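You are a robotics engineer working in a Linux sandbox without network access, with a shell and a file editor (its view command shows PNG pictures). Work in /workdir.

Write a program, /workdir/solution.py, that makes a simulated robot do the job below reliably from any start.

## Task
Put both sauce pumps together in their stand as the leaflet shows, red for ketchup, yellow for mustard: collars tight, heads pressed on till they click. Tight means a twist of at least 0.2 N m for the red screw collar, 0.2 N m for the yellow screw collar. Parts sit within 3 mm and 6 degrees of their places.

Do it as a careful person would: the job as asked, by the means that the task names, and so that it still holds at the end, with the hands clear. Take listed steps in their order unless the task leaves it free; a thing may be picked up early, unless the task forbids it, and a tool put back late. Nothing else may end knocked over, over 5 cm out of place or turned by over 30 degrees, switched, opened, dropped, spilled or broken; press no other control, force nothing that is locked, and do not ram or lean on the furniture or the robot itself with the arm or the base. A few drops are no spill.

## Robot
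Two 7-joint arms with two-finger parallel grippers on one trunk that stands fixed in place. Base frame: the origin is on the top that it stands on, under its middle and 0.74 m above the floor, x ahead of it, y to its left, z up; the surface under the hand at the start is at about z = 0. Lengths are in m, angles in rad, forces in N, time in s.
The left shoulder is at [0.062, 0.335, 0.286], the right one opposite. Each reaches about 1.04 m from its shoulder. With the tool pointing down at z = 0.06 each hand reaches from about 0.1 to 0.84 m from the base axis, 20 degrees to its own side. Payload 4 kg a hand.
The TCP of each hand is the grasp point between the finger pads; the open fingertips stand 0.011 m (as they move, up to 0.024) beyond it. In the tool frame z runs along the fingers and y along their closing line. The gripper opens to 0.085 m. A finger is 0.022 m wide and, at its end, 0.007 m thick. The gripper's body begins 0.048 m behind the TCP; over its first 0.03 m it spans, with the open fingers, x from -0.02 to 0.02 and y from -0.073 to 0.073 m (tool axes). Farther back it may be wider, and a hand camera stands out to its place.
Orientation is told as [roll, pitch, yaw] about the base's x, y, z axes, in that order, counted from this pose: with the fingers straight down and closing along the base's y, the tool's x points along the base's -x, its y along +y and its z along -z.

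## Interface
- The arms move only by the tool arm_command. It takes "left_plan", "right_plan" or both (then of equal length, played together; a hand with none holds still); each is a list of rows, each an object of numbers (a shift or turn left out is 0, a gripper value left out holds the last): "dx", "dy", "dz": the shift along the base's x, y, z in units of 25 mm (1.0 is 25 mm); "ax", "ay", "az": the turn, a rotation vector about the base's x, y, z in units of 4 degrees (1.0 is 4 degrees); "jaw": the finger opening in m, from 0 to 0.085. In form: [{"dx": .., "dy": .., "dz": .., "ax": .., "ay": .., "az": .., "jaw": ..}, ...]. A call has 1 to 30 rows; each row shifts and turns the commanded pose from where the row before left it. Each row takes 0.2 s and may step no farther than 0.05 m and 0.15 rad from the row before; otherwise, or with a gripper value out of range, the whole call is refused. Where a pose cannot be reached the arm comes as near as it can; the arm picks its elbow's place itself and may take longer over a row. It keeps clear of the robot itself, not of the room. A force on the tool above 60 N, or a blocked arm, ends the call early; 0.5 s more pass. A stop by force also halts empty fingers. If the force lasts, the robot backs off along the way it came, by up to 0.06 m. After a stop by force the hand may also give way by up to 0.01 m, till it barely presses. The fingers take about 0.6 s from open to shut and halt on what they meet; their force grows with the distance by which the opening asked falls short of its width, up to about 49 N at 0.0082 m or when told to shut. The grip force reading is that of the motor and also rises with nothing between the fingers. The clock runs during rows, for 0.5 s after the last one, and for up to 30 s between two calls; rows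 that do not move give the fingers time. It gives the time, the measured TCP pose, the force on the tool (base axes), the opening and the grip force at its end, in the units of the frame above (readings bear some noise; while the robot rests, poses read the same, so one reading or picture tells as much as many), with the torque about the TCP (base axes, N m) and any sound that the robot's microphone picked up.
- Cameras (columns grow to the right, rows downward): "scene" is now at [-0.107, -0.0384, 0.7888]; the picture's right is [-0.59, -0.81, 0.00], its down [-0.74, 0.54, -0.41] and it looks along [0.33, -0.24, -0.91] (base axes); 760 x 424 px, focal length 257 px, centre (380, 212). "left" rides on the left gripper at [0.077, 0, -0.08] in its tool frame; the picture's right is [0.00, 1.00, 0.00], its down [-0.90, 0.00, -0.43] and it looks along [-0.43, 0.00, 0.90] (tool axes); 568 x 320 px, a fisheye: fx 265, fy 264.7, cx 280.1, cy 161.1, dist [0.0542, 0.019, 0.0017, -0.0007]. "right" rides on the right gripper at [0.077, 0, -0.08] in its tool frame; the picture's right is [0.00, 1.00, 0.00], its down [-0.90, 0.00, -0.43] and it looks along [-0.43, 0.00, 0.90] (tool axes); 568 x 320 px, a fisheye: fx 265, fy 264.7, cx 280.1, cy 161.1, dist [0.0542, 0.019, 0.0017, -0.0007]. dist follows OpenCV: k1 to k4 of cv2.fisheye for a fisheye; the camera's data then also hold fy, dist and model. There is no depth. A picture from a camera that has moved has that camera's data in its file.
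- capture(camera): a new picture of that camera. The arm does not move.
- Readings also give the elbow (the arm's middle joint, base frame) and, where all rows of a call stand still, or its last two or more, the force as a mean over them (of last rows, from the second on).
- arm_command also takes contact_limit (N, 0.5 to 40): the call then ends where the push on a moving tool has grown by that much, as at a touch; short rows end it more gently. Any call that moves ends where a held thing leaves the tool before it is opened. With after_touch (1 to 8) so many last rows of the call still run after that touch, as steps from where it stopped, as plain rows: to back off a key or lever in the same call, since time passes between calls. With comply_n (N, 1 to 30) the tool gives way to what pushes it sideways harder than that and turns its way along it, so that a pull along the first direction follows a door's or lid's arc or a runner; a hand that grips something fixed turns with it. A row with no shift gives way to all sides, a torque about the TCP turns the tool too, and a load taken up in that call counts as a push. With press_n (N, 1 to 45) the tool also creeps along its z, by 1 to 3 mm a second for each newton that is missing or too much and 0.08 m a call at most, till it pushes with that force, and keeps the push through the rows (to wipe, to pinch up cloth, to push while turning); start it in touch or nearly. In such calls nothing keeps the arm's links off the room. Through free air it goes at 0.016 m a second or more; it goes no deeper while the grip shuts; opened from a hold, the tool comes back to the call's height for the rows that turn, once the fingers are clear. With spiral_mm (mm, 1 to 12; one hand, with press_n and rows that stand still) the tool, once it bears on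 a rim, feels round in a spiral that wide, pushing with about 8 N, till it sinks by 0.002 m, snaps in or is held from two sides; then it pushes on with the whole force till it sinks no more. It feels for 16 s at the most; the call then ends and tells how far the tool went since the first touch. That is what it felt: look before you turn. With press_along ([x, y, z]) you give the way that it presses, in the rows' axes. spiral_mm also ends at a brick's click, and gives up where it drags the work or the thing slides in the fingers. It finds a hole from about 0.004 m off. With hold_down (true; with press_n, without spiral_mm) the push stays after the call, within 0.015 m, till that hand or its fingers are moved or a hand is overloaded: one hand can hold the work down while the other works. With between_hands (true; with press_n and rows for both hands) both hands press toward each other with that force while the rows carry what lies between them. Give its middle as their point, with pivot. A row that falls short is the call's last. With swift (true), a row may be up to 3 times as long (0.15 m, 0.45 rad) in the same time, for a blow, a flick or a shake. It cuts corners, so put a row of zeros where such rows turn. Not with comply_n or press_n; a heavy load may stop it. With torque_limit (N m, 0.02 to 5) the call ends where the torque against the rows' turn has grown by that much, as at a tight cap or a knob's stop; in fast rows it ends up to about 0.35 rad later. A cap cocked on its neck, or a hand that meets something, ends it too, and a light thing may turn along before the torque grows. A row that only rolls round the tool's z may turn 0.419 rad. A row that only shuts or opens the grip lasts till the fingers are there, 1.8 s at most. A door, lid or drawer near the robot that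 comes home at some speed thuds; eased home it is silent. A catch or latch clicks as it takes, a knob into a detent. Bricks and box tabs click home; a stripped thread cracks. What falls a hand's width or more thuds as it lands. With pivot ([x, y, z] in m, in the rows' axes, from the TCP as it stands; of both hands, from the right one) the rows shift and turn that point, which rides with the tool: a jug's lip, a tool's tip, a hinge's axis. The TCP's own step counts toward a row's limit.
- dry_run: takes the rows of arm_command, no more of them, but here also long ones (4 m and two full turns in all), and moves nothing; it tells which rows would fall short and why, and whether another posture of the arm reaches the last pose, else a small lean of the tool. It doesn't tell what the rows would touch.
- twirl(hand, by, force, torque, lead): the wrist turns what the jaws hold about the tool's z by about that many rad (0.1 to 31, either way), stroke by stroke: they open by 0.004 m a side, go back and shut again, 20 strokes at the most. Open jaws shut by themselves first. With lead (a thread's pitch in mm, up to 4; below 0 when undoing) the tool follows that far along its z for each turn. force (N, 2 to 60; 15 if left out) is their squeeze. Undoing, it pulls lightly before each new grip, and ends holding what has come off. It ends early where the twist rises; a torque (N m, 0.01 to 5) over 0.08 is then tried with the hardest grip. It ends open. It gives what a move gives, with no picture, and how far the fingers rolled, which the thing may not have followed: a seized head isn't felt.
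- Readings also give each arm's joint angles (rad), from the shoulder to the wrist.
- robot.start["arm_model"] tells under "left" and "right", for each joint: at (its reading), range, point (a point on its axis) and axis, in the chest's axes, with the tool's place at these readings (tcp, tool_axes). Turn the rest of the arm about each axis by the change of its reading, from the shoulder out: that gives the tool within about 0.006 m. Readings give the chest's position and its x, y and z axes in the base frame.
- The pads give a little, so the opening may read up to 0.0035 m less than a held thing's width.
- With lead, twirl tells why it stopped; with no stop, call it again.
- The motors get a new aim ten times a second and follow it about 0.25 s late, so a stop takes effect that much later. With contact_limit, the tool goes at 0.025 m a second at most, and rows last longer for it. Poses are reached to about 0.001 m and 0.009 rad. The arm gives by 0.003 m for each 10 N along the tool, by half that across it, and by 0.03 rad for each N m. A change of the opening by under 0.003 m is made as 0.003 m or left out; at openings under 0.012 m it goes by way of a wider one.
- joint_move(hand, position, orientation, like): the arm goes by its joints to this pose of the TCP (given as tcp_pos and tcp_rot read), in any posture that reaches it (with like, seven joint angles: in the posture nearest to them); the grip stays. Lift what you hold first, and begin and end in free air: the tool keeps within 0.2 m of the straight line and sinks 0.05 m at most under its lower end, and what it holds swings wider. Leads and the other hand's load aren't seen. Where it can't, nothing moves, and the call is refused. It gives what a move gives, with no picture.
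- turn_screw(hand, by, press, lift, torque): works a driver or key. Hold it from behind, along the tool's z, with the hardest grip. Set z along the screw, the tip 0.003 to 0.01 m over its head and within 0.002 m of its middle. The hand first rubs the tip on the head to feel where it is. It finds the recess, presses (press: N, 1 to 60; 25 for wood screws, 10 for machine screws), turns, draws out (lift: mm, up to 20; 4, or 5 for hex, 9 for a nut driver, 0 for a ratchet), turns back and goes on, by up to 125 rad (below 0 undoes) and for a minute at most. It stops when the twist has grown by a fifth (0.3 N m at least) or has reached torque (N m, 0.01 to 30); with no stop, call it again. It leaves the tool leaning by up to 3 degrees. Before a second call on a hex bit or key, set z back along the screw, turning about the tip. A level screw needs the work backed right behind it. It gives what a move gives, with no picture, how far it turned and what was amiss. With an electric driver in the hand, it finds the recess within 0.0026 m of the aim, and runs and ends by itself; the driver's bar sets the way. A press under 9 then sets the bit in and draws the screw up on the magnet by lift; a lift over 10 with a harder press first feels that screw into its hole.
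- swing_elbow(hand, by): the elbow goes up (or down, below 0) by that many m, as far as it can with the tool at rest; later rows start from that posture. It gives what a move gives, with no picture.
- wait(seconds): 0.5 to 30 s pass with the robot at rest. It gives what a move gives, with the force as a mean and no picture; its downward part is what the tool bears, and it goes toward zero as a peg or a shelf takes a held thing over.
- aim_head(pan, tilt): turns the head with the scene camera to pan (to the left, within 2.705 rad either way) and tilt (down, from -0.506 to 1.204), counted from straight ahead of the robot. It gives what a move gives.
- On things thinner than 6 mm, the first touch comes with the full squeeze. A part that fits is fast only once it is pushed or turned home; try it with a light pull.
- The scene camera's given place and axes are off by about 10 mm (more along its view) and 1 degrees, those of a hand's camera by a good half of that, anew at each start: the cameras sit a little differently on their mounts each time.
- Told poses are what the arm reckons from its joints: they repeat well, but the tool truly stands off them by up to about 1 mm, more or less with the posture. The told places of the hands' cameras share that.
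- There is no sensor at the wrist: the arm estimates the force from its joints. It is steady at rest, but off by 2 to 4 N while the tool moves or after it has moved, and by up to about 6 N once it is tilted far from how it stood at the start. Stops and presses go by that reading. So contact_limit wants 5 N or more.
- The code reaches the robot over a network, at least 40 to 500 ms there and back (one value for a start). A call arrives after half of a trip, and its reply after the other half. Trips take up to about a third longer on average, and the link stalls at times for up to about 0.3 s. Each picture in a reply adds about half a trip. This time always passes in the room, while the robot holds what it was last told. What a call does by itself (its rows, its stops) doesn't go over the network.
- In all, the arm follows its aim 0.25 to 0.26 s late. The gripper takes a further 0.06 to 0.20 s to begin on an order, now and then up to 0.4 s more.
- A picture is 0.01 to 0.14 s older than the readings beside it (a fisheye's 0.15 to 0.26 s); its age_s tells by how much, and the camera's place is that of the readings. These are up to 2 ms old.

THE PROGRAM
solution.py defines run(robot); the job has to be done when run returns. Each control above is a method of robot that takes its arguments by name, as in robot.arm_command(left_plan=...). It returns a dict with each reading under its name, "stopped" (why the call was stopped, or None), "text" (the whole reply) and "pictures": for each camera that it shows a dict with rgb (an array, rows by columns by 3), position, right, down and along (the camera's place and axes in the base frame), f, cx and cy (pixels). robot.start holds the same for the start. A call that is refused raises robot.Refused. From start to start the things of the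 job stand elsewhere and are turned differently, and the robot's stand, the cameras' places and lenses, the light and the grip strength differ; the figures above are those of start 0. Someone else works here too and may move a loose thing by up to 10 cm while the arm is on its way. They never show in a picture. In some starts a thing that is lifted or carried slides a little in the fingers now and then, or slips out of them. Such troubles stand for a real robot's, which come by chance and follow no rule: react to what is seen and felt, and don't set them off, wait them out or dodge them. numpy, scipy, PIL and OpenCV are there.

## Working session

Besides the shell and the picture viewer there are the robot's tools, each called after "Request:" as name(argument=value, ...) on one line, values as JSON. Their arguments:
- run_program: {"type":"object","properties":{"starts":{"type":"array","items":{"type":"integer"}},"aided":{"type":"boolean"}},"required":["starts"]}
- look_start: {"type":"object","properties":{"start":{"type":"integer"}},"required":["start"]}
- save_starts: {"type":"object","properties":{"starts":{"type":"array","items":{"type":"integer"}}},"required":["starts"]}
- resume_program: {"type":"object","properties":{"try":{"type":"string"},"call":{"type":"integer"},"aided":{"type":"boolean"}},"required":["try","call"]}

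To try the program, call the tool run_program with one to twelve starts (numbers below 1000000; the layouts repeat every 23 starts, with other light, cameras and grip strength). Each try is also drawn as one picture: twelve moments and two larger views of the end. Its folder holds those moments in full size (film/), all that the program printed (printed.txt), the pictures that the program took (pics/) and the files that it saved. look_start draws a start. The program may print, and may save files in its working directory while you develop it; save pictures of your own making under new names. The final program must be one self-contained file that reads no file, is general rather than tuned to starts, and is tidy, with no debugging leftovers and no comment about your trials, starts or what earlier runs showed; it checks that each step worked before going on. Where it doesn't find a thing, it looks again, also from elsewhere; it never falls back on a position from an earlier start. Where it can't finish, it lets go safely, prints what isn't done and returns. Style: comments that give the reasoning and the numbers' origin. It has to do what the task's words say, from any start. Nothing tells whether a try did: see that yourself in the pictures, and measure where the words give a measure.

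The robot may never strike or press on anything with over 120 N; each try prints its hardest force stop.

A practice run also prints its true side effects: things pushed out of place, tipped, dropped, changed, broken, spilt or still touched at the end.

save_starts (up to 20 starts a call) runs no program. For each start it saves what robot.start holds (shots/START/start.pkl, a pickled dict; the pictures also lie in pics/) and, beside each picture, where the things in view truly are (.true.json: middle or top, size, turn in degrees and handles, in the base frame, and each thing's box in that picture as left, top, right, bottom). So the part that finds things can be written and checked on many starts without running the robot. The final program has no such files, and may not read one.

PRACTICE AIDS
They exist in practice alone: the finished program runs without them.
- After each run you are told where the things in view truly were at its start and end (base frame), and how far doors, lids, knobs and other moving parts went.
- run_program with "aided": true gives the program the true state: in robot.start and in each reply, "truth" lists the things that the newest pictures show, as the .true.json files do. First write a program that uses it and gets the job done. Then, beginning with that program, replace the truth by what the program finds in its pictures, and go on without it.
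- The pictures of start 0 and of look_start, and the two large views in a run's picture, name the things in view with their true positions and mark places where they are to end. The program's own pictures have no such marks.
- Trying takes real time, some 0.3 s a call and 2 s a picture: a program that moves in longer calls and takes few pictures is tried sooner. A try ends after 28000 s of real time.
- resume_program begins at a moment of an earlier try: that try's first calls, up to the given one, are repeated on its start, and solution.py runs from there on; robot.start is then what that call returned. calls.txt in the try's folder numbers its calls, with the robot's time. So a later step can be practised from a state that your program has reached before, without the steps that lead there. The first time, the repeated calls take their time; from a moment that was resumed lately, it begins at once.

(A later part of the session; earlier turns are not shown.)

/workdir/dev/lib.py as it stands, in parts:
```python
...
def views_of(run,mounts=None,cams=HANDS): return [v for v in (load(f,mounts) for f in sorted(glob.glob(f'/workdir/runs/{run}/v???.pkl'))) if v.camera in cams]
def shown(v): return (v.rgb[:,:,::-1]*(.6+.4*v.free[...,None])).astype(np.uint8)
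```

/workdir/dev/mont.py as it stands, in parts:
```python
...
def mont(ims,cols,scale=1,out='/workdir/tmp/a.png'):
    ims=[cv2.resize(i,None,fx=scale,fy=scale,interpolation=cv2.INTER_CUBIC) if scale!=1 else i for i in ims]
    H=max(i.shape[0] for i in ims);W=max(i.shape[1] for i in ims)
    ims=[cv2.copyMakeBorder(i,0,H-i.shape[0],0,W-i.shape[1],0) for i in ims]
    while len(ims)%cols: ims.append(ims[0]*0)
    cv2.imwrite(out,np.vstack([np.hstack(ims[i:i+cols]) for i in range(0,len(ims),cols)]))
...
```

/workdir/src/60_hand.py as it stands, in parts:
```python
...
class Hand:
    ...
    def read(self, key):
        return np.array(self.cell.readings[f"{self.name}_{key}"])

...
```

```bash
cd /workdir && cat src/50_fit.py src/60_hand.py
```

```text
# ---------------------------------------------------------------- fitting shapes to the edges in pictures

CHROMA = {"red": np.array([1.0, -1.0, 0.0]), "yellow": np.array([0.3, 0.7, -1.0]), "blue": np.array([-1.0, 0.0, 1.0])}


def has_colour(rgb, colour):
    """Ratios of the channels, which hold in light and in shade."""
    r, g, b = np.moveaxis(np.asarray(rgb, np.float32) + 4, -1, 0)
    if colour == "red":
        return (r > 1.45 * g) & (g < 1.45 * b) & (r > g + 14)
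    if colour == "yellow":
        return (g > 1.45 * b) & (r > g) & (r < 1.7 * g) & (g > b + 14)
    if colour == "blue":
        return (b > 1.2 * r) & (g > 1.1 * r)
    return ~(has_colour(rgb, "red") | has_colour(rgb, "yellow"))


def visible_edges(thing, view, others):
    """A thing's edge points that the view shows: points, pixels, outward picture normals, and two flags.

    `lit`: an end face lies inside the edge. `inner`: the thing itself lies outside it, too.
    """
    eye, size = view.pose.p, view.pixel_size(thing.middle)
    step = MM * round(min(max(2.5 * size, thing.kind.radius / 25), 0.012) / MM + 0.5)
    found = [solid.edges(thing.pose.local(eye), step) for solid in thing.kind.solids]
    points, tangents, normals, lit = map(np.concatenate, zip(*found))
    points, tangents, normals = thing.pose(points), tangents @ thing.pose.R.T, normals @ thing.pose.R.T
    pixels = view.project(points)
    keep = np.flatnonzero(view.shows(pixels))
    if len(keep):
        sight = unit(thing.middle - eye)
        for other in [thing, *others]:
            offset = other.middle - eye
            if np.linalg.norm(np.cross(offset, sight)) < other.kind.radius + 1.5 * thing.kind.radius:
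                keep = keep[other.crossed(points[keep], eye) < 0.0004]
    points, pixels = points[keep], pixels[keep]
    across = unit(view.project(points + 1e-4 * tangents[keep]) - pixels)[:, ::-1] * [-1, 1]
    across *= np.sign(((view.project(points + 1e-3 * normals[keep]) - pixels) * across).sum(1) + 1e-9)[:, None]
    inner = thing.crossed(eye + 2 * view.rays(pixels + 1.5 * across), eye) > 0
    return points, pixels, across, lit[keep], inner


def find_edges(view, colour, pixels, across, lit, inner, reach):
    """Search up to `reach` pixels along each normal. Returns the offset of the edge and its clarity, 0 to 1."""
    offsets = np.arange(-reach - 2.5, reach + 2.6, 0.5)
    along = across[:, ::-1] * [-1, 1]
    line = pixels[:, None] + offsets[:, None] * across[:, None]
    image = view.glitter if colour == "wire" else view.smooth
    left, right = sample(image, line + along[:, None]), sample(image, line - along[:, None])
    profile = (left + right) / 2
    fall = profile[:, 2:-4] - profile[:, 4:-2]  # inside less outside, a pixel apart
    strength = np.linalg.norm(fall, axis=2) / np.sqrt(3)
    allowed = has_colour(profile[:, :-6], colour)
    if colour in CHROMA:
        # A coloured outline is where the colour ends; shadows beside it have none.
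        strength = np.where(inner[:, None], strength, (fall @ CHROMA[colour]).clip(0) + 0.25 * strength)
        allowed &= has_colour(profile[:, 6:], colour) | ~inner[:, None]
    else:
        # The light comes from above, so the top of a thin wall is brighter than what lies beside it.
        allowed &= (fall.sum(2) > 0) | ~(lit | (colour == "wire"))[:, None]
    before, middle, after = strength[:, :-2], strength[:, 1:-1], strength[:, 2:]
    offsets = offsets[4:-4]
    merit = np.sqrt(middle) * np.exp(-(1.3 * offsets / reach) ** 2)
    merit *= (middle > before) & (middle >= after) & allowed[:, 1:-1]
    best = np.arange(len(pixels)), merit.argmax(1)
    before, middle, after = before[best], middle[best], after[best]
    sideways = np.linalg.norm((left - right)[:, 4:-4][best], axis=1) / np.sqrt(12)
    clarity = ((middle - 2.5) / 5).clip(0, 1) * (1.5 - 2 * sideways / (middle + 1e-6)).clip(0, 1) * (merit[best] > 0)
    return offsets[best[1]] + (0.25 * (before - after) / (before - 2 * middle + after - 1e-6)).clip(-0.3, 0.3), clarity


def match(thing, view, others, reach):
    """Edge points, how their picture offsets change as they shift, the offsets found, and their clarity."""
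    points, pixels, across, lit, inner = visible_edges(thing, view, others)
    if not len(points):
        return points, points, np.zeros(0), np.zeros(0)
    gradient = ((view.project(points[:, None] + 1e-5 * np.eye(3)) - pixels[:, None]) * across[:, None]).sum(2) / 1e-5
    return points, gradient, *find_edges(view, thing.colour, pixels, across, lit, inner, reach)


def support(thing, views, others=()):
    """The share of a thing's visible edges that the pictures bear out, and the number of those edge points."""
    found = total = 0.0
    for view in views:
        _, _, offsets, clarity = match(thing, view, others, 2)
        slack = 0.8 + 0.0007 / view.pixel_size(thing.middle)  # the models are good to about 0.7 mm
        found, total = found + (clarity * np.exp(-(offsets / slack) ** 4)).sum(), total + len(offsets)
    return found / (total + 5), total


def spread(xy=0.0, z=0.0, tilt=0.0, yaw=0.0):
    """How far a pose may be off, in mm and degrees, as shifts and turns."""
    return np.array([xy * MM, xy * MM, z * MM, tilt * DEG, tilt * DEG, yaw * DEG]) + 1e-7


VIEW_SPREAD = spread(0.3, 0.3, 0.06, 0.06)  # a told pose is off by up to 1 mm, by posture


def fit(groups, views, others=(), reaches=(4, 2.5, 1.5, 1.5), mounts=None):
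    """Gauss-Newton on edge offsets. Moves each group of things, given as (things, spread[, axes]), as one body.

    With `mounts` (camera name: spread) the cameras' mounts are fitted as well.
    """
    mounts = mounts or {}
    spreads = np.concatenate([group[1] for group in groups] + [VIEW_SPREAD] * len(views) + list(mounts.values()))
    blocks = np.arange(len(spreads)).reshape(-1, 6)
    moved = np.zeros(len(spreads))
    everything = [thing for group in groups for thing in group[0]] + list(others)
    for reach in reaches:
        normal, right = np.diag(spreads ** -2.0), -moved * spreads ** -2.0
        frames = [Pose(group[0][0].middle, group[2] if len(group) > 2 else None) for group in groups]
        for (g, group), (v, view) in itertools.product(enumerate(groups), enumerate(views)):
            for thing in group[0]:
                if not view.faces(thing):
                    continue
                rest = [other for other in everything if other is not thing]
                points, gradient, offsets, clarity = match(thing, view, rest, reach)
                by_thing, by_camera = (np.hstack([gradient @ f.R, np.cross(points - f.p, gradient) @ f.R])
                                       for f in (frames[g], view.pose))
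                columns, parts = [g, len(groups) + v], [by_thing, -by_camera]
                if view.camera in mounts:
                    columns.append(len(groups) + len(views) + list(mounts).index(view.camera))
                    parts.append(-by_camera)
                jacobian, index = np.hstack(parts), blocks[columns].ravel()
                jitter = moved[blocks[len(groups) + v]]
                weight = clarity / (1 + ((offsets + by_camera @ jitter) / (0.3 * reach)) ** 2)
                weight *= (thing.colour != "wire") * 1.5 + 0.5  # an edge is good to 0.7 px, a coil's to twice that
                normal[np.ix_(index, index)] += jacobian.T @ (weight[:, None] * jacobian)
                right[index] += jacobian.T @ (weight * (offsets + by_camera @ jitter))
        step = spreads * np.linalg.solve(normal * np.outer(spreads, spreads), right * spreads)
        moved += step
        for group, frame, block in zip(groups, frames, step[blocks]):
            for thing in group[0]:
                thing.pose = thing.pose.turned(frame.R @ block[3:], frame.p).shifted(frame.R @ block[:3])
        for camera, block in zip(mounts, step[blocks[len(groups) + len(views):]]):
            for view in views:
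                if view.camera == camera:
                    view.pose = view.pose @ Pose(block[:3], turn(block[3:]))


# ---------------------------------------------------------------- moving

TRAVEL_ROOM = 0.02  # kept round the arm and its load on free moves
BLIND_HEIGHT = 0.28  # the leaflet's easel, the tallest thing on the counter, is 0.265 m high


class Trouble(Exception):
    """Something didn't go as planned; the caller looks again and tries anew."""


class Cell:
    """The robot and what it knows of its surroundings."""

    def __init__(self, robot):
        self.robot, self.readings, self.heard = robot, robot.start, ""
        self.things = []
        self.floor = BLIND_HEIGHT  # nothing goes lower till the counter has been surveyed
        self.hands = [Hand(self, name) for name in HANDS]

    def call(self, name, **arguments):
        try:
            reply = getattr(self.robot, name)(**arguments)
        except self.robot.Refused as refusal:
            raise Trouble(f"{name} was refused: {refusal}") from None
        if "left_tcp_pos" in reply:
            self.readings = reply
        self.heard += str(reply.get("heard", ""))
        return reply

    def photograph(self, camera, mount=None):
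        self.call("wait", seconds=0.6)  # the arm settles, and a fisheye's picture is up to 0.26 s old
        view = View(self.call("capture", camera=camera)["pictures"][camera], camera, mount)
        for hand in self.hands:
            view.hide(carried(gripper(hand.gap), hand.pose.p[None], hand.pose.R[None])[0])
            view.hide(hand.arm.link_balls(hand.joints)[0, :None if hand.name != camera else -4])
            view.hide(np.array([[*hand.arm.shoulder[:2], z, 0.048] for z in np.arange(0.04, 0.3, 0.03)]))
        return view


class Hand:
    """One arm with its gripper and camera."""

    def __init__(self, cell, name):
        self.cell, self.name, self.arm = cell, name, Arm(cell.readings, name)
        self.mount = Pose()  # how the camera truly sits, relative to where it is told to be
        self.aim = self.pose  # rows count from the commanded pose, which is not told
        self.load, self.hold = None, None  # the thing in the fingers, and its pose in the tool frame
        self.rest = None  # the parking posture while the arm is parked
        self.base = Thing(Kind("base", [cylinder(96, 0, 340)]), Pose(self.arm.shoulder * [1, 1, 0]))

    # ---- readings

    def read(self, key):
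        return np.array(self.cell.readings[f"{self.name}_{key}"])

    @property
    def pose(self):
        return Pose(self.read("tcp_pos"), Rotation.from_euler("xyz", self.read("tcp_rot")).as_matrix() @ TOOL_DOWN)

    @property
    def joints(self):
        return self.read("joint angles")

    @property
    def gap(self):
        return float(self.read("finger_gap").clip(0, OPEN))

    @property
    def other(self):
        return self.cell.hands[self.cell.hands[0] is self]

    def look(self):
        return self.cell.photograph(self.name, self.mount)

    # ---- room

    def bulk(self, q):
        """The arm in this posture as an obstacle for the other one."""
        p, _, joints, _ = self.arm.forward(q)
        knots = np.vstack([joints[0, [1, 3, 5]], p]) / MM
        return Thing(Kind("arm", [rod(width, a - 30 * unit(b - a), b + 30 * unit(b - a))
                                  for width, a, b in zip((140, 130, 220), knots, knots[1:])]))

    def obstacles(self, skip=(), other_posture=None):
        other = self.other
        return [MAST, other.base, other.bulk(other.joints if other_posture is None else other_posture),
                *(thing for thing in self.cell.things if thing not in skip and thing is not self.load)]

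    def tool_balls(self, gap=None, kind=None, hold=None):
        """The gripper and a load as spheres in the tool frame; by default as they are now."""
        if gap is None:
            gap, kind, hold = self.gap, self.load and self.load.kind, self.hold
        if kind is None:
            return gripper(gap)
        return np.vstack([gripper(gap), np.c_[hold(kind.skin), np.full(len(kind.skin), MM)]])

    def room(self, q, balls, obstacles):
        """For each posture the room round the links and round these spheres, which ride with the tool."""
        p, R, joints, _ = self.arm.forward(q)
        links, tool = self.arm.link_balls(q)[:, 3:], carried(balls, p, R)
        room = clearance(np.hstack([links[:, 9:], tool]), [self.base, *obstacles], self.cell.floor)
        room = np.minimum(room, clearance(links[:, :9], obstacles))
        shoulder, upper_arm = joints[:, 1:2], joints[:, 3:4] - joints[:, 1:2]
        offset = tool[..., :3] - shoulder
        share = ((offset * upper_arm).sum(-1) / (upper_arm ** 2).sum(-1)).clip(0, 1)
        to_upper_arm = np.linalg.norm(offset - share[..., None] * upper_arm, axis=-1) - tool[..., 3] - 0.07
        return np.minimum(room, to_upper_arm.min(1))

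    # ---- free moves, by the joints

    def route(self, goal):
        """Postures that lead to the goal along clear straight lines in joint space: direct, or by way of higher ones."""
        start, balls, obstacles = self.joints, self.tool_balls(), self.obstacles()
        ends = np.array([start, goal])
        ends_p, ends_room = self.arm.forward(ends)[0], self.room(ends, balls, obstacles)

        def clear(a, b):
            path = np.linspace(a, b, int(np.abs(b - a).max() / 0.03) + 2)
            # An end that is tight itself asks for less, but the room has to grow away from it.
            away = np.linalg.norm(self.arm.forward(path)[0][:, None] - ends_p, axis=2)
            needed = np.minimum((ends_room - 0.003 + 0.1 * away).min(1), TRAVEL_ROOM)
            return (self.room(path, balls, obstacles) >= needed).all()

        def shifted(q, by):
            pose = self.arm.pose(q)
            return self.arm.solve(pose.p[None] + by, pose.R[None], q[None], 6)[0][0]

        def detours():
            yield []
            for up in (0.05, 0.1, 0.18, 0.28):
                a, b = shifted(start, up * EZ), shifted(goal, up * EZ)
                yield from ([a], [b], [shifted((start + goal) / 2, up * EZ)], [a, b])
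            rng = np.random.default_rng(0)
            for _ in range(150):
                a, b = (shifted(q, rng.uniform((-0.08, -0.08, 0), (0.08, 0.08, 0.3))) for q in ends)
                yield [a, ((a + b) / 2 + rng.normal(0, 0.5, 7)).clip(self.arm.low, self.arm.high), b]

        for vias in detours():
            knots = [start, *vias, goal]
            if all(clear(a, b) for a, b in zip(knots, knots[1:])):
                return [q for a, b in zip(knots, knots[1:]) for q in self._legs(a, b)]
        raise Trouble(f"no clear way for the {self.name} arm")

    def _legs(self, a, b):
        """Split a line till joint_move has no reason to leave it: it wants 0.2 m of bow and 0.05 m of sag at most."""
        p = self.arm.forward(np.linspace(a, b, 11))[0]
        bow = np.linalg.norm(p - np.linspace(p[0], p[-1], 11), axis=1).max()
        if bow < 0.14 and p[:, 2].min() > p[[0, -1], 2].min() - 0.03:
            return [b]
        return self._legs(a, (a + b) / 2) + self._legs((a + b) / 2, b)

    def travel(self, goal, pose=None):
        """Go to a posture; `pose` is the exact pose that it stands for."""
        legs = self.route(goal)
        self.rest = None
        for q in legs:
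            aim = pose if pose is not None and q is legs[-1] else self.arm.pose(q)
            reply = self.cell.call("joint_move", hand=self.name, position=aim.p.tolist(), like=q.tolist(),
                                   orientation=Rotation.from_matrix(aim.R @ TOOL_DOWN).as_euler("xyz").tolist())
            self.aim = self.pose if reply["stopped"] else aim
            if reply["stopped"]:
                raise Trouble(f"the {self.name} arm was stopped: {reply['stopped']}")

    def best_of(self, poses, extra_costs=None):
        """Of these poses the one that is cheapest to reach with room round it, as (posture, pose)."""
        extra_costs = np.zeros(len(poses)) if extra_costs is None else extra_costs
        spanned = [i for i, pose in enumerate(poses) if self.arm.spans(pose)]
        options = [(cost + extra_costs[i], i, q)
                   for i, found in zip(spanned, self.arm.postures([poses[i] for i in spanned], self.joints, 6))
                   for cost, q in found]
        balls, obstacles = self.tool_balls(), self.obstacles()
        for _, i, q in sorted(options, key=lambda option: option[0]):
            if self.room(q[None], balls, obstacles)[0] >= TRAVEL_ROOM:
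                return q, poses[i]
        raise Trouble(f"the {self.name} arm reaches none of the poses")

    def parking(self):
        """A posture high up and turned out to the arm's own side, out of the other arm's way."""
        if self.rest is not None:
            return self.rest
        heading = np.sign(self.arm.shoulder[1]) * 55 * DEG
        spot = self.arm.shoulder + turn(heading * EZ) @ [0.42, 0, 0.16]
        poses = [Pose(spot, turn(heading * EZ) @ turn(-lean * EY) @ turn(yaw * EZ) @ TOOL_DOWN)
                 for lean in (0, 30 * DEG) for yaw in np.arange(8) * 45 * DEG]
        return min((option for found in self.arm.postures(poses, self.joints, 6) for option in found),
                   key=lambda option: option[0])[1]

    def park(self):
        if self.rest is None:
            posture = self.parking()
            self.travel(posture)
            self.rest = posture

    # ---- straight moves and the fingers

    def rows(self, rows, **guard):
        return self.cell.call("arm_command", **{f"{self.name}_plan": rows}, **guard)

    def glide(self, pose, speed=0.1, **guard):
        """A straight move. Returns whether it got to its end without a stop."""
        start = self.aim
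        far, angle = start.apart(pose)
        n = min(int(max(far / (0.2 * speed), angle / 0.1)) + 1, 30)  # a row lasts 0.2 s
        step = np.r_[(pose.p - start.p) / 0.025, turn_vector(pose.R @ start.R.T) / (4 * DEG)] / n
        reply = self.rows([dict(zip(("dx", "dy", "dz", "ax", "ay", "az"), step.tolist()))] * n, **guard)
        self.aim = pose
        if reply["stopped"]:  # the command then lies on the line, as far along as the tool got
            self.aim = start.towards(pose, (self.pose.p - start.p) @ (pose.p - start.p) / max(far, MM) ** 2)
        return not reply["stopped"]

    def jaw(self, gap):
        self.rows([{"jaw": float(min(gap, OPEN))}])


def camera_pose(target, direction, distance, roll=0.0):
    """The tool pose whose camera looks at the target along `direction`. At roll 0 it rides on the far side."""
    level = unit(direction * [1, 1, 0])
    down = turn(roll * direction) @ unit(np.cross(direction, np.cross(-level - EZ, direction)))
    return Pose(target - distance * direction, np.transpose([np.cross(down, direction), down, direction])) \
        @ CAMERA.inverse()


def slant(heading, off_vertical):
    """A direction that points down, leaning toward a heading."""
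    return turn(heading * EZ) @ [np.sin(off_vertical), 0, -np.cos(off_vertical)]
```

```bash
cd /workdir && cat dev/lib.py dev/rec.py dev/survey0.py dev/mont.py
```

```text
import sys,pickle,glob,time,json,os; sys.path.insert(0,'/workdir/dev')
from mont import mont
for _f in sorted(glob.glob('/workdir/src/*.py')): exec(compile(open(_f).read(),_f,'exec'))
np.set_printoptions(precision=3,suppress=True,linewidth=170)
def six(x): return Pose(np.array(x[:3])*MM,turn(np.array(x[3:6])*DEG))
def start_of(n): return pickle.load(open(f'/workdir/shots/{n%23}/start.pkl','rb'))
def tool_of(last,h): return Pose(last[h+'_tcp_pos'],Rotation.from_euler('xyz',last[h+'_tcp_rot']).as_matrix()@TOOL_DOWN)
def load(f,mounts=None):
    d=pickle.load(open(f,'rb')); cam=d['camera']
    m=(mounts or {}).get(cam) if mounts is not None else (d['mount'] and Pose(*d['mount']))
    v=View(d['pic'],cam,m); v.free=np.unpackbits(d['free'])[:v.free.size].reshape(v.free.shape).astype(np.float32)
    v.name=f; v.data=d; return v
def views_of(run,mounts=None,cams=HANDS): return [v for v in (load(f,mounts) for f in sorted(glob.glob(f'/workdir/runs/{run}/v???.pkl'))) if v.camera in cams]
def shown(v): return (v.rgb[:,:,::-1]*(.6+.4*v.free[...,None])).astype(np.uint8)


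# dev only: record every picture with the readings
import pickle as _pk
_photo = Cell.photograph
def _rec(self, camera, mount=None):
    cap = self.robot.capture
    box_ = {}
    class _R:
        def __getattr__(s, k): return getattr(robot0, k)
        def capture(s, **k):
            box_['r'] = cap(**k); return box_['r']
    robot0, self.robot = self.robot, _R()
    try: v = _photo(self, camera, mount)
    finally: self.robot = robot0
    self.count = getattr(self, 'count', -1) + 1
    pic = dict(box_['r']['pictures'][camera]); pic['rgb'] = np.array(pic['rgb'], np.uint8)
    v.name = f'v{self.count:03d}'
    _pk.dump(dict(pic=pic, camera=camera, last={k: x for k, x in self.readings.items() if k not in ('pictures', 'text')}, truth=box_['r'].get('truth'),
                  free=np.packbits(v.free > .5), mount=mount and (mount.p, mount.R),
                  things=[(t.kind.name, t.colour, t.pose.p, t.pose.R) for t in self.things],
                  holds={h.name: (h.load.kind.name, h.load.colour, h.hold.p, h.hold.R) for h in self.hands if h.load}), open(v.name + '.pkl', 'wb'))
    return v
Cell.photograph = _rec
def run(robot):
    cell=Cell(robot)
    for hand in cell.hands:
        if hand.pose.p[2]<.33: hand.glide(hand.aim.shifted((.33-hand.pose.p[2])*EZ))
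    for hand in cell.hands:
        hand.other.park()
        side=-np.sign(hand.arm.shoulder[1])
        for hd,r,lean in ((-24,.72,15),(3,.8,20),(27,.82,20),(50,.68,15),(70,.42,12),(40,.36,3),(5,.36,3),(-35,.36,3)):
            h=side*hd*DEG; t=hand.arm.shoulder*[1,1,0]+turn(h*EZ)@[r,0,0]
            try:
                hand.travel(*hand.best_of([camera_pose(t,slant(h,lean*DEG),.43/np.cos(lean*DEG),roll*DEG) for roll in (0,-20,20)],[0,5,5])); hand.look()
            except Trouble as e: print('TROUBLE',hd,e)
    cell.hands[1].park()
    for pan in (-.5,.5):
        cell.call('aim_head',pan=pan,tilt=1.0); cell.photograph('scene')
    print(cell.readings['t'])
import sys,cv2,numpy as np
def mont(ims,cols,scale=1,out='/workdir/tmp/a.png'):
    ims=[cv2.resize(i,None,fx=scale,fy=scale,interpolation=cv2.INTER_CUBIC) if scale!=1 else i for i in ims]
    H=max(i.shape[0] for i in ims);W=max(i.shape[1] for i in ims)
    ims=[cv2.copyMakeBorder(i,0,H-i.shape[0],0,W-i.shape[1],0) for i in ims]
    while len(ims)%cols: ims.append(ims[0]*0)
    cv2.imwrite(out,np.vstack([np.hstack(ims[i:i+cols]) for i in range(0,len(ims),cols)]))
if __name__=='__main__':
    ims=[]
    for f in sys.argv[3:]:
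        i=cv2.imread(f); cv2.putText(i,f.split('/')[-1][:-4],(3,12),0,.4,(0,255,0),1); ims.append(i)
    mont(ims,int(sys.argv[1]),float(sys.argv[2]))
```

```bash
cd /workdir && cat dev/dims.py | head -80; ls runs/013_start1 runs/007_start3 | head -120; sed -n 1,40p tmp/list.txt
```

```text
# dev-only: fit dimensions, poses and camera mounts together with numeric derivatives
import sys,pickle,glob; sys.path.insert(0,'/workdir/dev')
from mont import mont
for f in ('00_head','10_solids','20_view'): exec(open(f'/workdir/src/{f}.py').read())
def load(f,cam):
    d=pickle.load(open(f,'rb')); v=View(d['pic'],cam); v.name=f; v.last=d['last']; v.truth=d['truth']
    if v.last[cam+'_finger_gap']>.08:
        cv2.fillPoly(v.free,[np.array([[30,320],[90,255],[130,250],[175,205],[205,208],[205,250],[170,320]]),np.array([[540,320],[480,255],[440,245],[395,200],[365,205],[365,250],[400,320]])],0)
    return v
def six(x): return Pose(np.array(x[:3])*MM,turn(np.array(x[3:6])*DEG))
def all_edges(solids,pose,eye,step):
    e=[s.edges(pose.local(eye),step) for s in solids]
    return pose(np.vstack([a[0] for a in e])),np.vstack([a[1] for a in e])@pose.R.T
def search(v,uv,n,L):
    s=np.arange(-L-1,L+1.01,.25); t=n[:,::-1]*[-1,1]
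    prof=sum(sample(v.smooth,uv[:,None]+s[None,:,None]*n[:,None]+k*t[:,None]) for k in (-1,0,1))/3
    g=np.linalg.norm(prof[:,4:]-prof[:,:-4],axis=2)/1.7; s=s[2:-2]
    pk=(g[:,1:-1]>=g[:,2:])&(g[:,1:-1]>g[:,:-2])
    sc=np.where(pk,np.sqrt(g[:,1:-1])*np.exp(-(s[1:-1]/L*1.5)**2),0); k=sc.argmax(1)+1; i=np.arange(len(k))
    a,b,c=g[i,k-1],g[i,k],g[i,k+1]
    return s[k]+.125*(a-c)/(a-2*b+c-1e-9),np.where(sc.max(1)>0,((b-3)/8).clip(0,1),0)
def fitall(views,build,x,sig,Ls=(5,4,3,2,2,1.5,1.5,1.5),step=.002,viewsig=(.4,.1)):
    """x: dict name->value (mm/deg); sig: dict of free names->prior sigma; build(x,view)->[(solids,pose,use)]"""
    x=dict(x); sig=dict(sig)
    for i,v in enumerate(views):
        for k in range(6):
            x.setdefault(f'{v.camera}{k}',0.); x.setdefault(f'v{i}_{k}',0.); sig[f'v{i}_{k}']=viewsig[k//3]
    x0=dict(x); names=list(sig)
    def setv(x,i):
        v=views[i]; v.pose=v.told@six([x[f'{v.camera}{k}']+x[f'v{i}_{k}'] for k in range(6)]); return v
    def pts(x,i,eye=None):
        v=setv(x,i); e=[all_edges(s,p,v.pose.p if eye is None else eye,step) for s,p,u in build(x,v) if u]
        return np.vstack([a[0] for a in e]),np.vstack([a[1] for a in e])
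    for L in Ls:
        H=np.diag([1/sig[n]**2 for n in names]); b=np.array([(x0[n]-x[n])/sig[n]**2 for n in names]); R=[]
        for i,v in enumerate(views):
            P,T=pts(x,i); eye=v.pose.p.copy(); uv=v.project(P); t=v.project(P+T*1e-4)-uv; n=unit(t)[:,::-1]*[-1,1]
            ok=v.shows(uv)&(np.linalg.norm(t,axis=1)>1e-4*100)&(sum(s.crossed(p.local(P),p.local(v.pose.p)) for ss,p,u in build(x,v) for s in ss)<.0004)
            if ok.sum()==0: v.dbg=(uv[ok],uv[ok],np.zeros(0)); continue
            r,w=search(v,uv[ok],n[ok],L); v.dbg=(uv[ok],uv[ok]+r[:,None]*n[ok],w)
            w=w/(1+(r/(L/3))**2)/.7**2; R.append(r[w>.1]); J=np.zeros((ok.sum(),len(names)))
            for j,nm in enumerate(names):
                if nm[0]=='v' and nm[1].isdigit() and not nm.startswith(f'v{i}_'): continue
                for h in (1e-3,-1e-3):
                    y=dict(x); y[nm]+=h; P2=pts(y,i,eye)[0]
                    if len(P2)==len(P): J[:,j]=(((v.project(P2)-uv)*n).sum(1)[ok]/h).clip(-50,50); break
            H+=J.T@(w[:,None]*J); b+=J.T@(w*r)
        d=np.linalg.solve(H,b)
        for n,e in zip(names,d): x[n]+=e
    sd=np.sqrt(np.diag(np.linalg.inv(H)))
    print('median px',np.median(abs(np.concatenate(R))).round(2),' '.join(f'{n}={x[n]:.2f}({s:.2f})' for n,s in zip(names,sd) if not(n[0]=='v' and n[1].isdigit())))
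    print('view corr rms',np.round(np.std([[x[f'v{i}_{k}'] for k in range(6)] for i in range(len(views))],0),2))
    for i in range(len(views)): setv(x,i)
    return x
def show(v,z=4,pad=12,bb=None):
    uv,hit,w=v.dbg
    lo,hi=bb if bb else (np.maximum(uv.min(0)-pad,0).astype(int),np.minimum(uv.max(0)+pad,v.size).astype(int))
    im=cv2.resize(v.rgb[lo[1]:hi[1],lo[0]:hi[0],::-1],None,fx=z,fy=z,interpolation=cv2.INTER_CUBIC)
    for a in uv: cv2.circle(im,tuple(((a-lo+.5)*z-.5).round().astype(int).tolist()),1,(255,80,0),-1)
    return im
runs/007_start3:
ball0.pkl
ball0.png
ball_held.pkl
ball_held.png
ball_post.pkl
ball_post.png
ball_pre.pkl
ball_pre.png
barrel0.pkl
barrel0.png
barrel1.pkl
barrel1.png
barrel2.pkl
barrel2.png
barrel_held.pkl
barrel_held.png
barrel_post.pkl
barrel_post.png
barrel_pre.pkl
barrel_pre.png
calls.txt
collar0.pkl
collar0.png
collar1.pkl
collar1.png
collar2.pkl
collar2.png
collar_held.pkl
collar_held.png
collar_post.pkl
collar_post.png
collar_pre.pkl
collar_pre.png
film
film.png
head0.pkl
head0.png
head1.pkl
head1.png
head2.pkl
head2.png
head_held.pkl
head_held.png
head_post.pkl
head_post.png
head_pre.pkl
head_pre.png
jar1.pkl
jar1.png
jar_held.pkl
jar_held.png
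jar_post.pkl
jar_post.png
jar_pre.pkl
jar_pre.png
lid0.pkl
lid0.png
lid1.pkl
lid1.png
lid2.pkl
lid2.png
lid_held.pkl
lid_held.png
lid_post.pkl
lid_post.png
lid_pre.pkl
lid_pre.png
pics
plunger0.pkl
plunger0.png
plunger1.pkl
plunger1.png
plunger2.pkl
plunger2.png
plunger_held.pkl
plunger_held.png
plunger_post.pkl
plunger_post.png
plunger_pre.pkl
plunger_pre.png
printed.txt
solution.py
spring0.pkl
spring0.png
spring2.pkl
spring2.png
spring_held.pkl
spring_held.png
spring_post.pkl
spring_post.png
spring_pre.pkl
spring_pre.png

runs/013_start1:
calls.txt
film
film.png
pics
printed.txt
solution.py
v000.pkl
v001.pkl
v002.pkl
v003.pkl
v004.pkl
v005.pkl
v006.pkl
v007.pkl
v008.pkl
v009.pkl
v010.pkl
v011.pkl
v012.pkl
v013.pkl
v014.pkl
v015.pkl
v016.pkl
v017.pkl
== start 0 16 [0.4507, 0.0923, 0.3121] [0.4608, -0.3567, 0.2977] [-0.627, 1.154] [0.0001, -0.0, 0.2858]
   leaflet              [0.418, 0.161, 0.133] [0.42, 0.193, 0.265] -20.0 0 
   pump barrel          [0.529, -0.284, 0.057] [0.034, 0.034, 0.113] -83.0 0 
   pump barrel          [1.05, -0.125, 0.057] [0.034, 0.034, 0.113] 43.0 0 
   pump spring          [0.266, 0.001, 0.009] [0.018, 0.018, 0.04] -5.0 90 
   pump spring          [0.586, -0.273, 0.02] [0.018, 0.018, 0.04] -169.0 0 
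   red jar lid          [0.207, -0.29, 0.013] [0.058, 0.11, 0.025] 89.0 0 
   red plunger          [0.466, -0.03, 0.033] [0.019, 0.019, 0.066] -17.0 0 
   red pump head        [0.362, -0.288, 0.015] [0.036, 0.097, 0.03] 175.0 0 
   red screw collar     [0.419, -0.121, 0.015] [0.045, 0.045, 0.024] 98.0 9 
   sauce jar            [0.066, -0.161, 0.05] [0.058, 0.11, 0.1] -20.0 0 
   sauce jar            [0.955, -0.11, 0.05] [0.058, 0.11, 0.1] -165.0 0 
   valve ball           [0.33, -0.11, 0.027] [0.012, 0.012, 0.012] 15.0 0 
   yellow jar lid       [0.922, -0.297, 0.013] [0.058, 0.11, 0.025] 79.0 0 
   yellow plunger       [0.789, -0.361, 0.033] [0.019, 0.019, 0.066] -121.0 0 
   yellow pump head     [0.762, -0.209, 0.015] [0.036, 0.097, 0.03] 124.0 0 
   yellow screw collar  [0.554, -0.048, 0.012] [0.045, 0.045, 0.024] 71.0 0 
== start 1 16 [0.4475, 0.1061, 0.2738] [0.3738, -0.2676, 0.3353] [0.101, 0.99] [-0.0, -0.0, 0.2858]
   pump barrel          [0.39, -0.186, 0.057] [0.034, 0.034, 0.113] 110.0 0 
   pump barrel          [0.511, -0.063, 0.063] [0.034, 0.034, 0.113] 126.0 0 
   pump spring          [0.302, 0.231, 0.02] [0.018, 0.018, 0.04] 49.0 0 
   pump spring          [0.728, -0.026, 0.02] [0.018, 0.018, 0.04] 81.0 0 
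   red jar lid          [0.724, -0.135, 0.013] [0.058, 0.11, 0.025] -154.0 0 
   red plunger          [0.362, -0.105, 0.008] [0.019, 0.019, 0.066] -48.0 94 
   red pump head        [0.645, 0.002, 0.015] [0.036, 0.097, 0.03] 154.0 0 
   red screw collar     [0.819, -0.372, 0.012] [0.045, 0.045, 0.024] 20.0 0 
   sauce jar            [0.121, 0.138, 0.05] [0.058, 0.11, 0.1] -168.0 0 
   sauce jar            [0.839, -0.235, 0.05] [0.058, 0.11, 0.1] 135.0 0 
   valve ball           [0.355, 0.038, 0.027] [0.012, 0.012, 0.012] 150.0 0 
   valve ball           [0.617, -0.248, 0.027] [0.012, 0.012, 0.012] 122.0 0 
   yellow jar lid       [0.201, 0.298, 0.013] [0.058, 0.11, 0.025] 126.0 0 
   yellow plunger       [0.591, 0.074, 0.033] [0.019, 0.019, 0.066] 135.0 0 
   yellow pump head     [0.535, 0.128, 0.015] [0.036, 0.097, 0.03] -67.0 0 
   yellow screw collar  [0.418, 0.188, 0.012] [0.045, 0.045, 0.024] 109.0 0 
== start 2 16 [0.448, 0.1037, 0.3125] [0.4665, -0.279, 0.3597] [0.016, 1.025] [0.0, 0.0, 0.2857]
   drying board         [0.315, 0.05, 0.02] [0.16, 0.11, 0.04] 138.0 0 
   pump barrel          [0.172, 0.274, 0.057] [0.034, 0.034, 0.113] 176.0 0 
   pump barrel          [0.677, -0.29, 0.067] [0.034, 0.034, 0.113] -163.0 0 
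   pump spring          [0.162, 0.04, 0.02] [0.018, 0.018, 0.04] -8.0 0 
   pump spring          [0.79, -0.069, 0.02] [0.018, 0.018, 0.04] 166.0 0 
```

```bash
cd /workdir && cat > tmp/m.py <<'E'
exec(open('dev/lib.py').read())
vs=views_of('013_start1')
mont([shown(v) for v in vs[:16]],4,0.8)
E
python3 tmp/m.py
```

```text
(no output)
```

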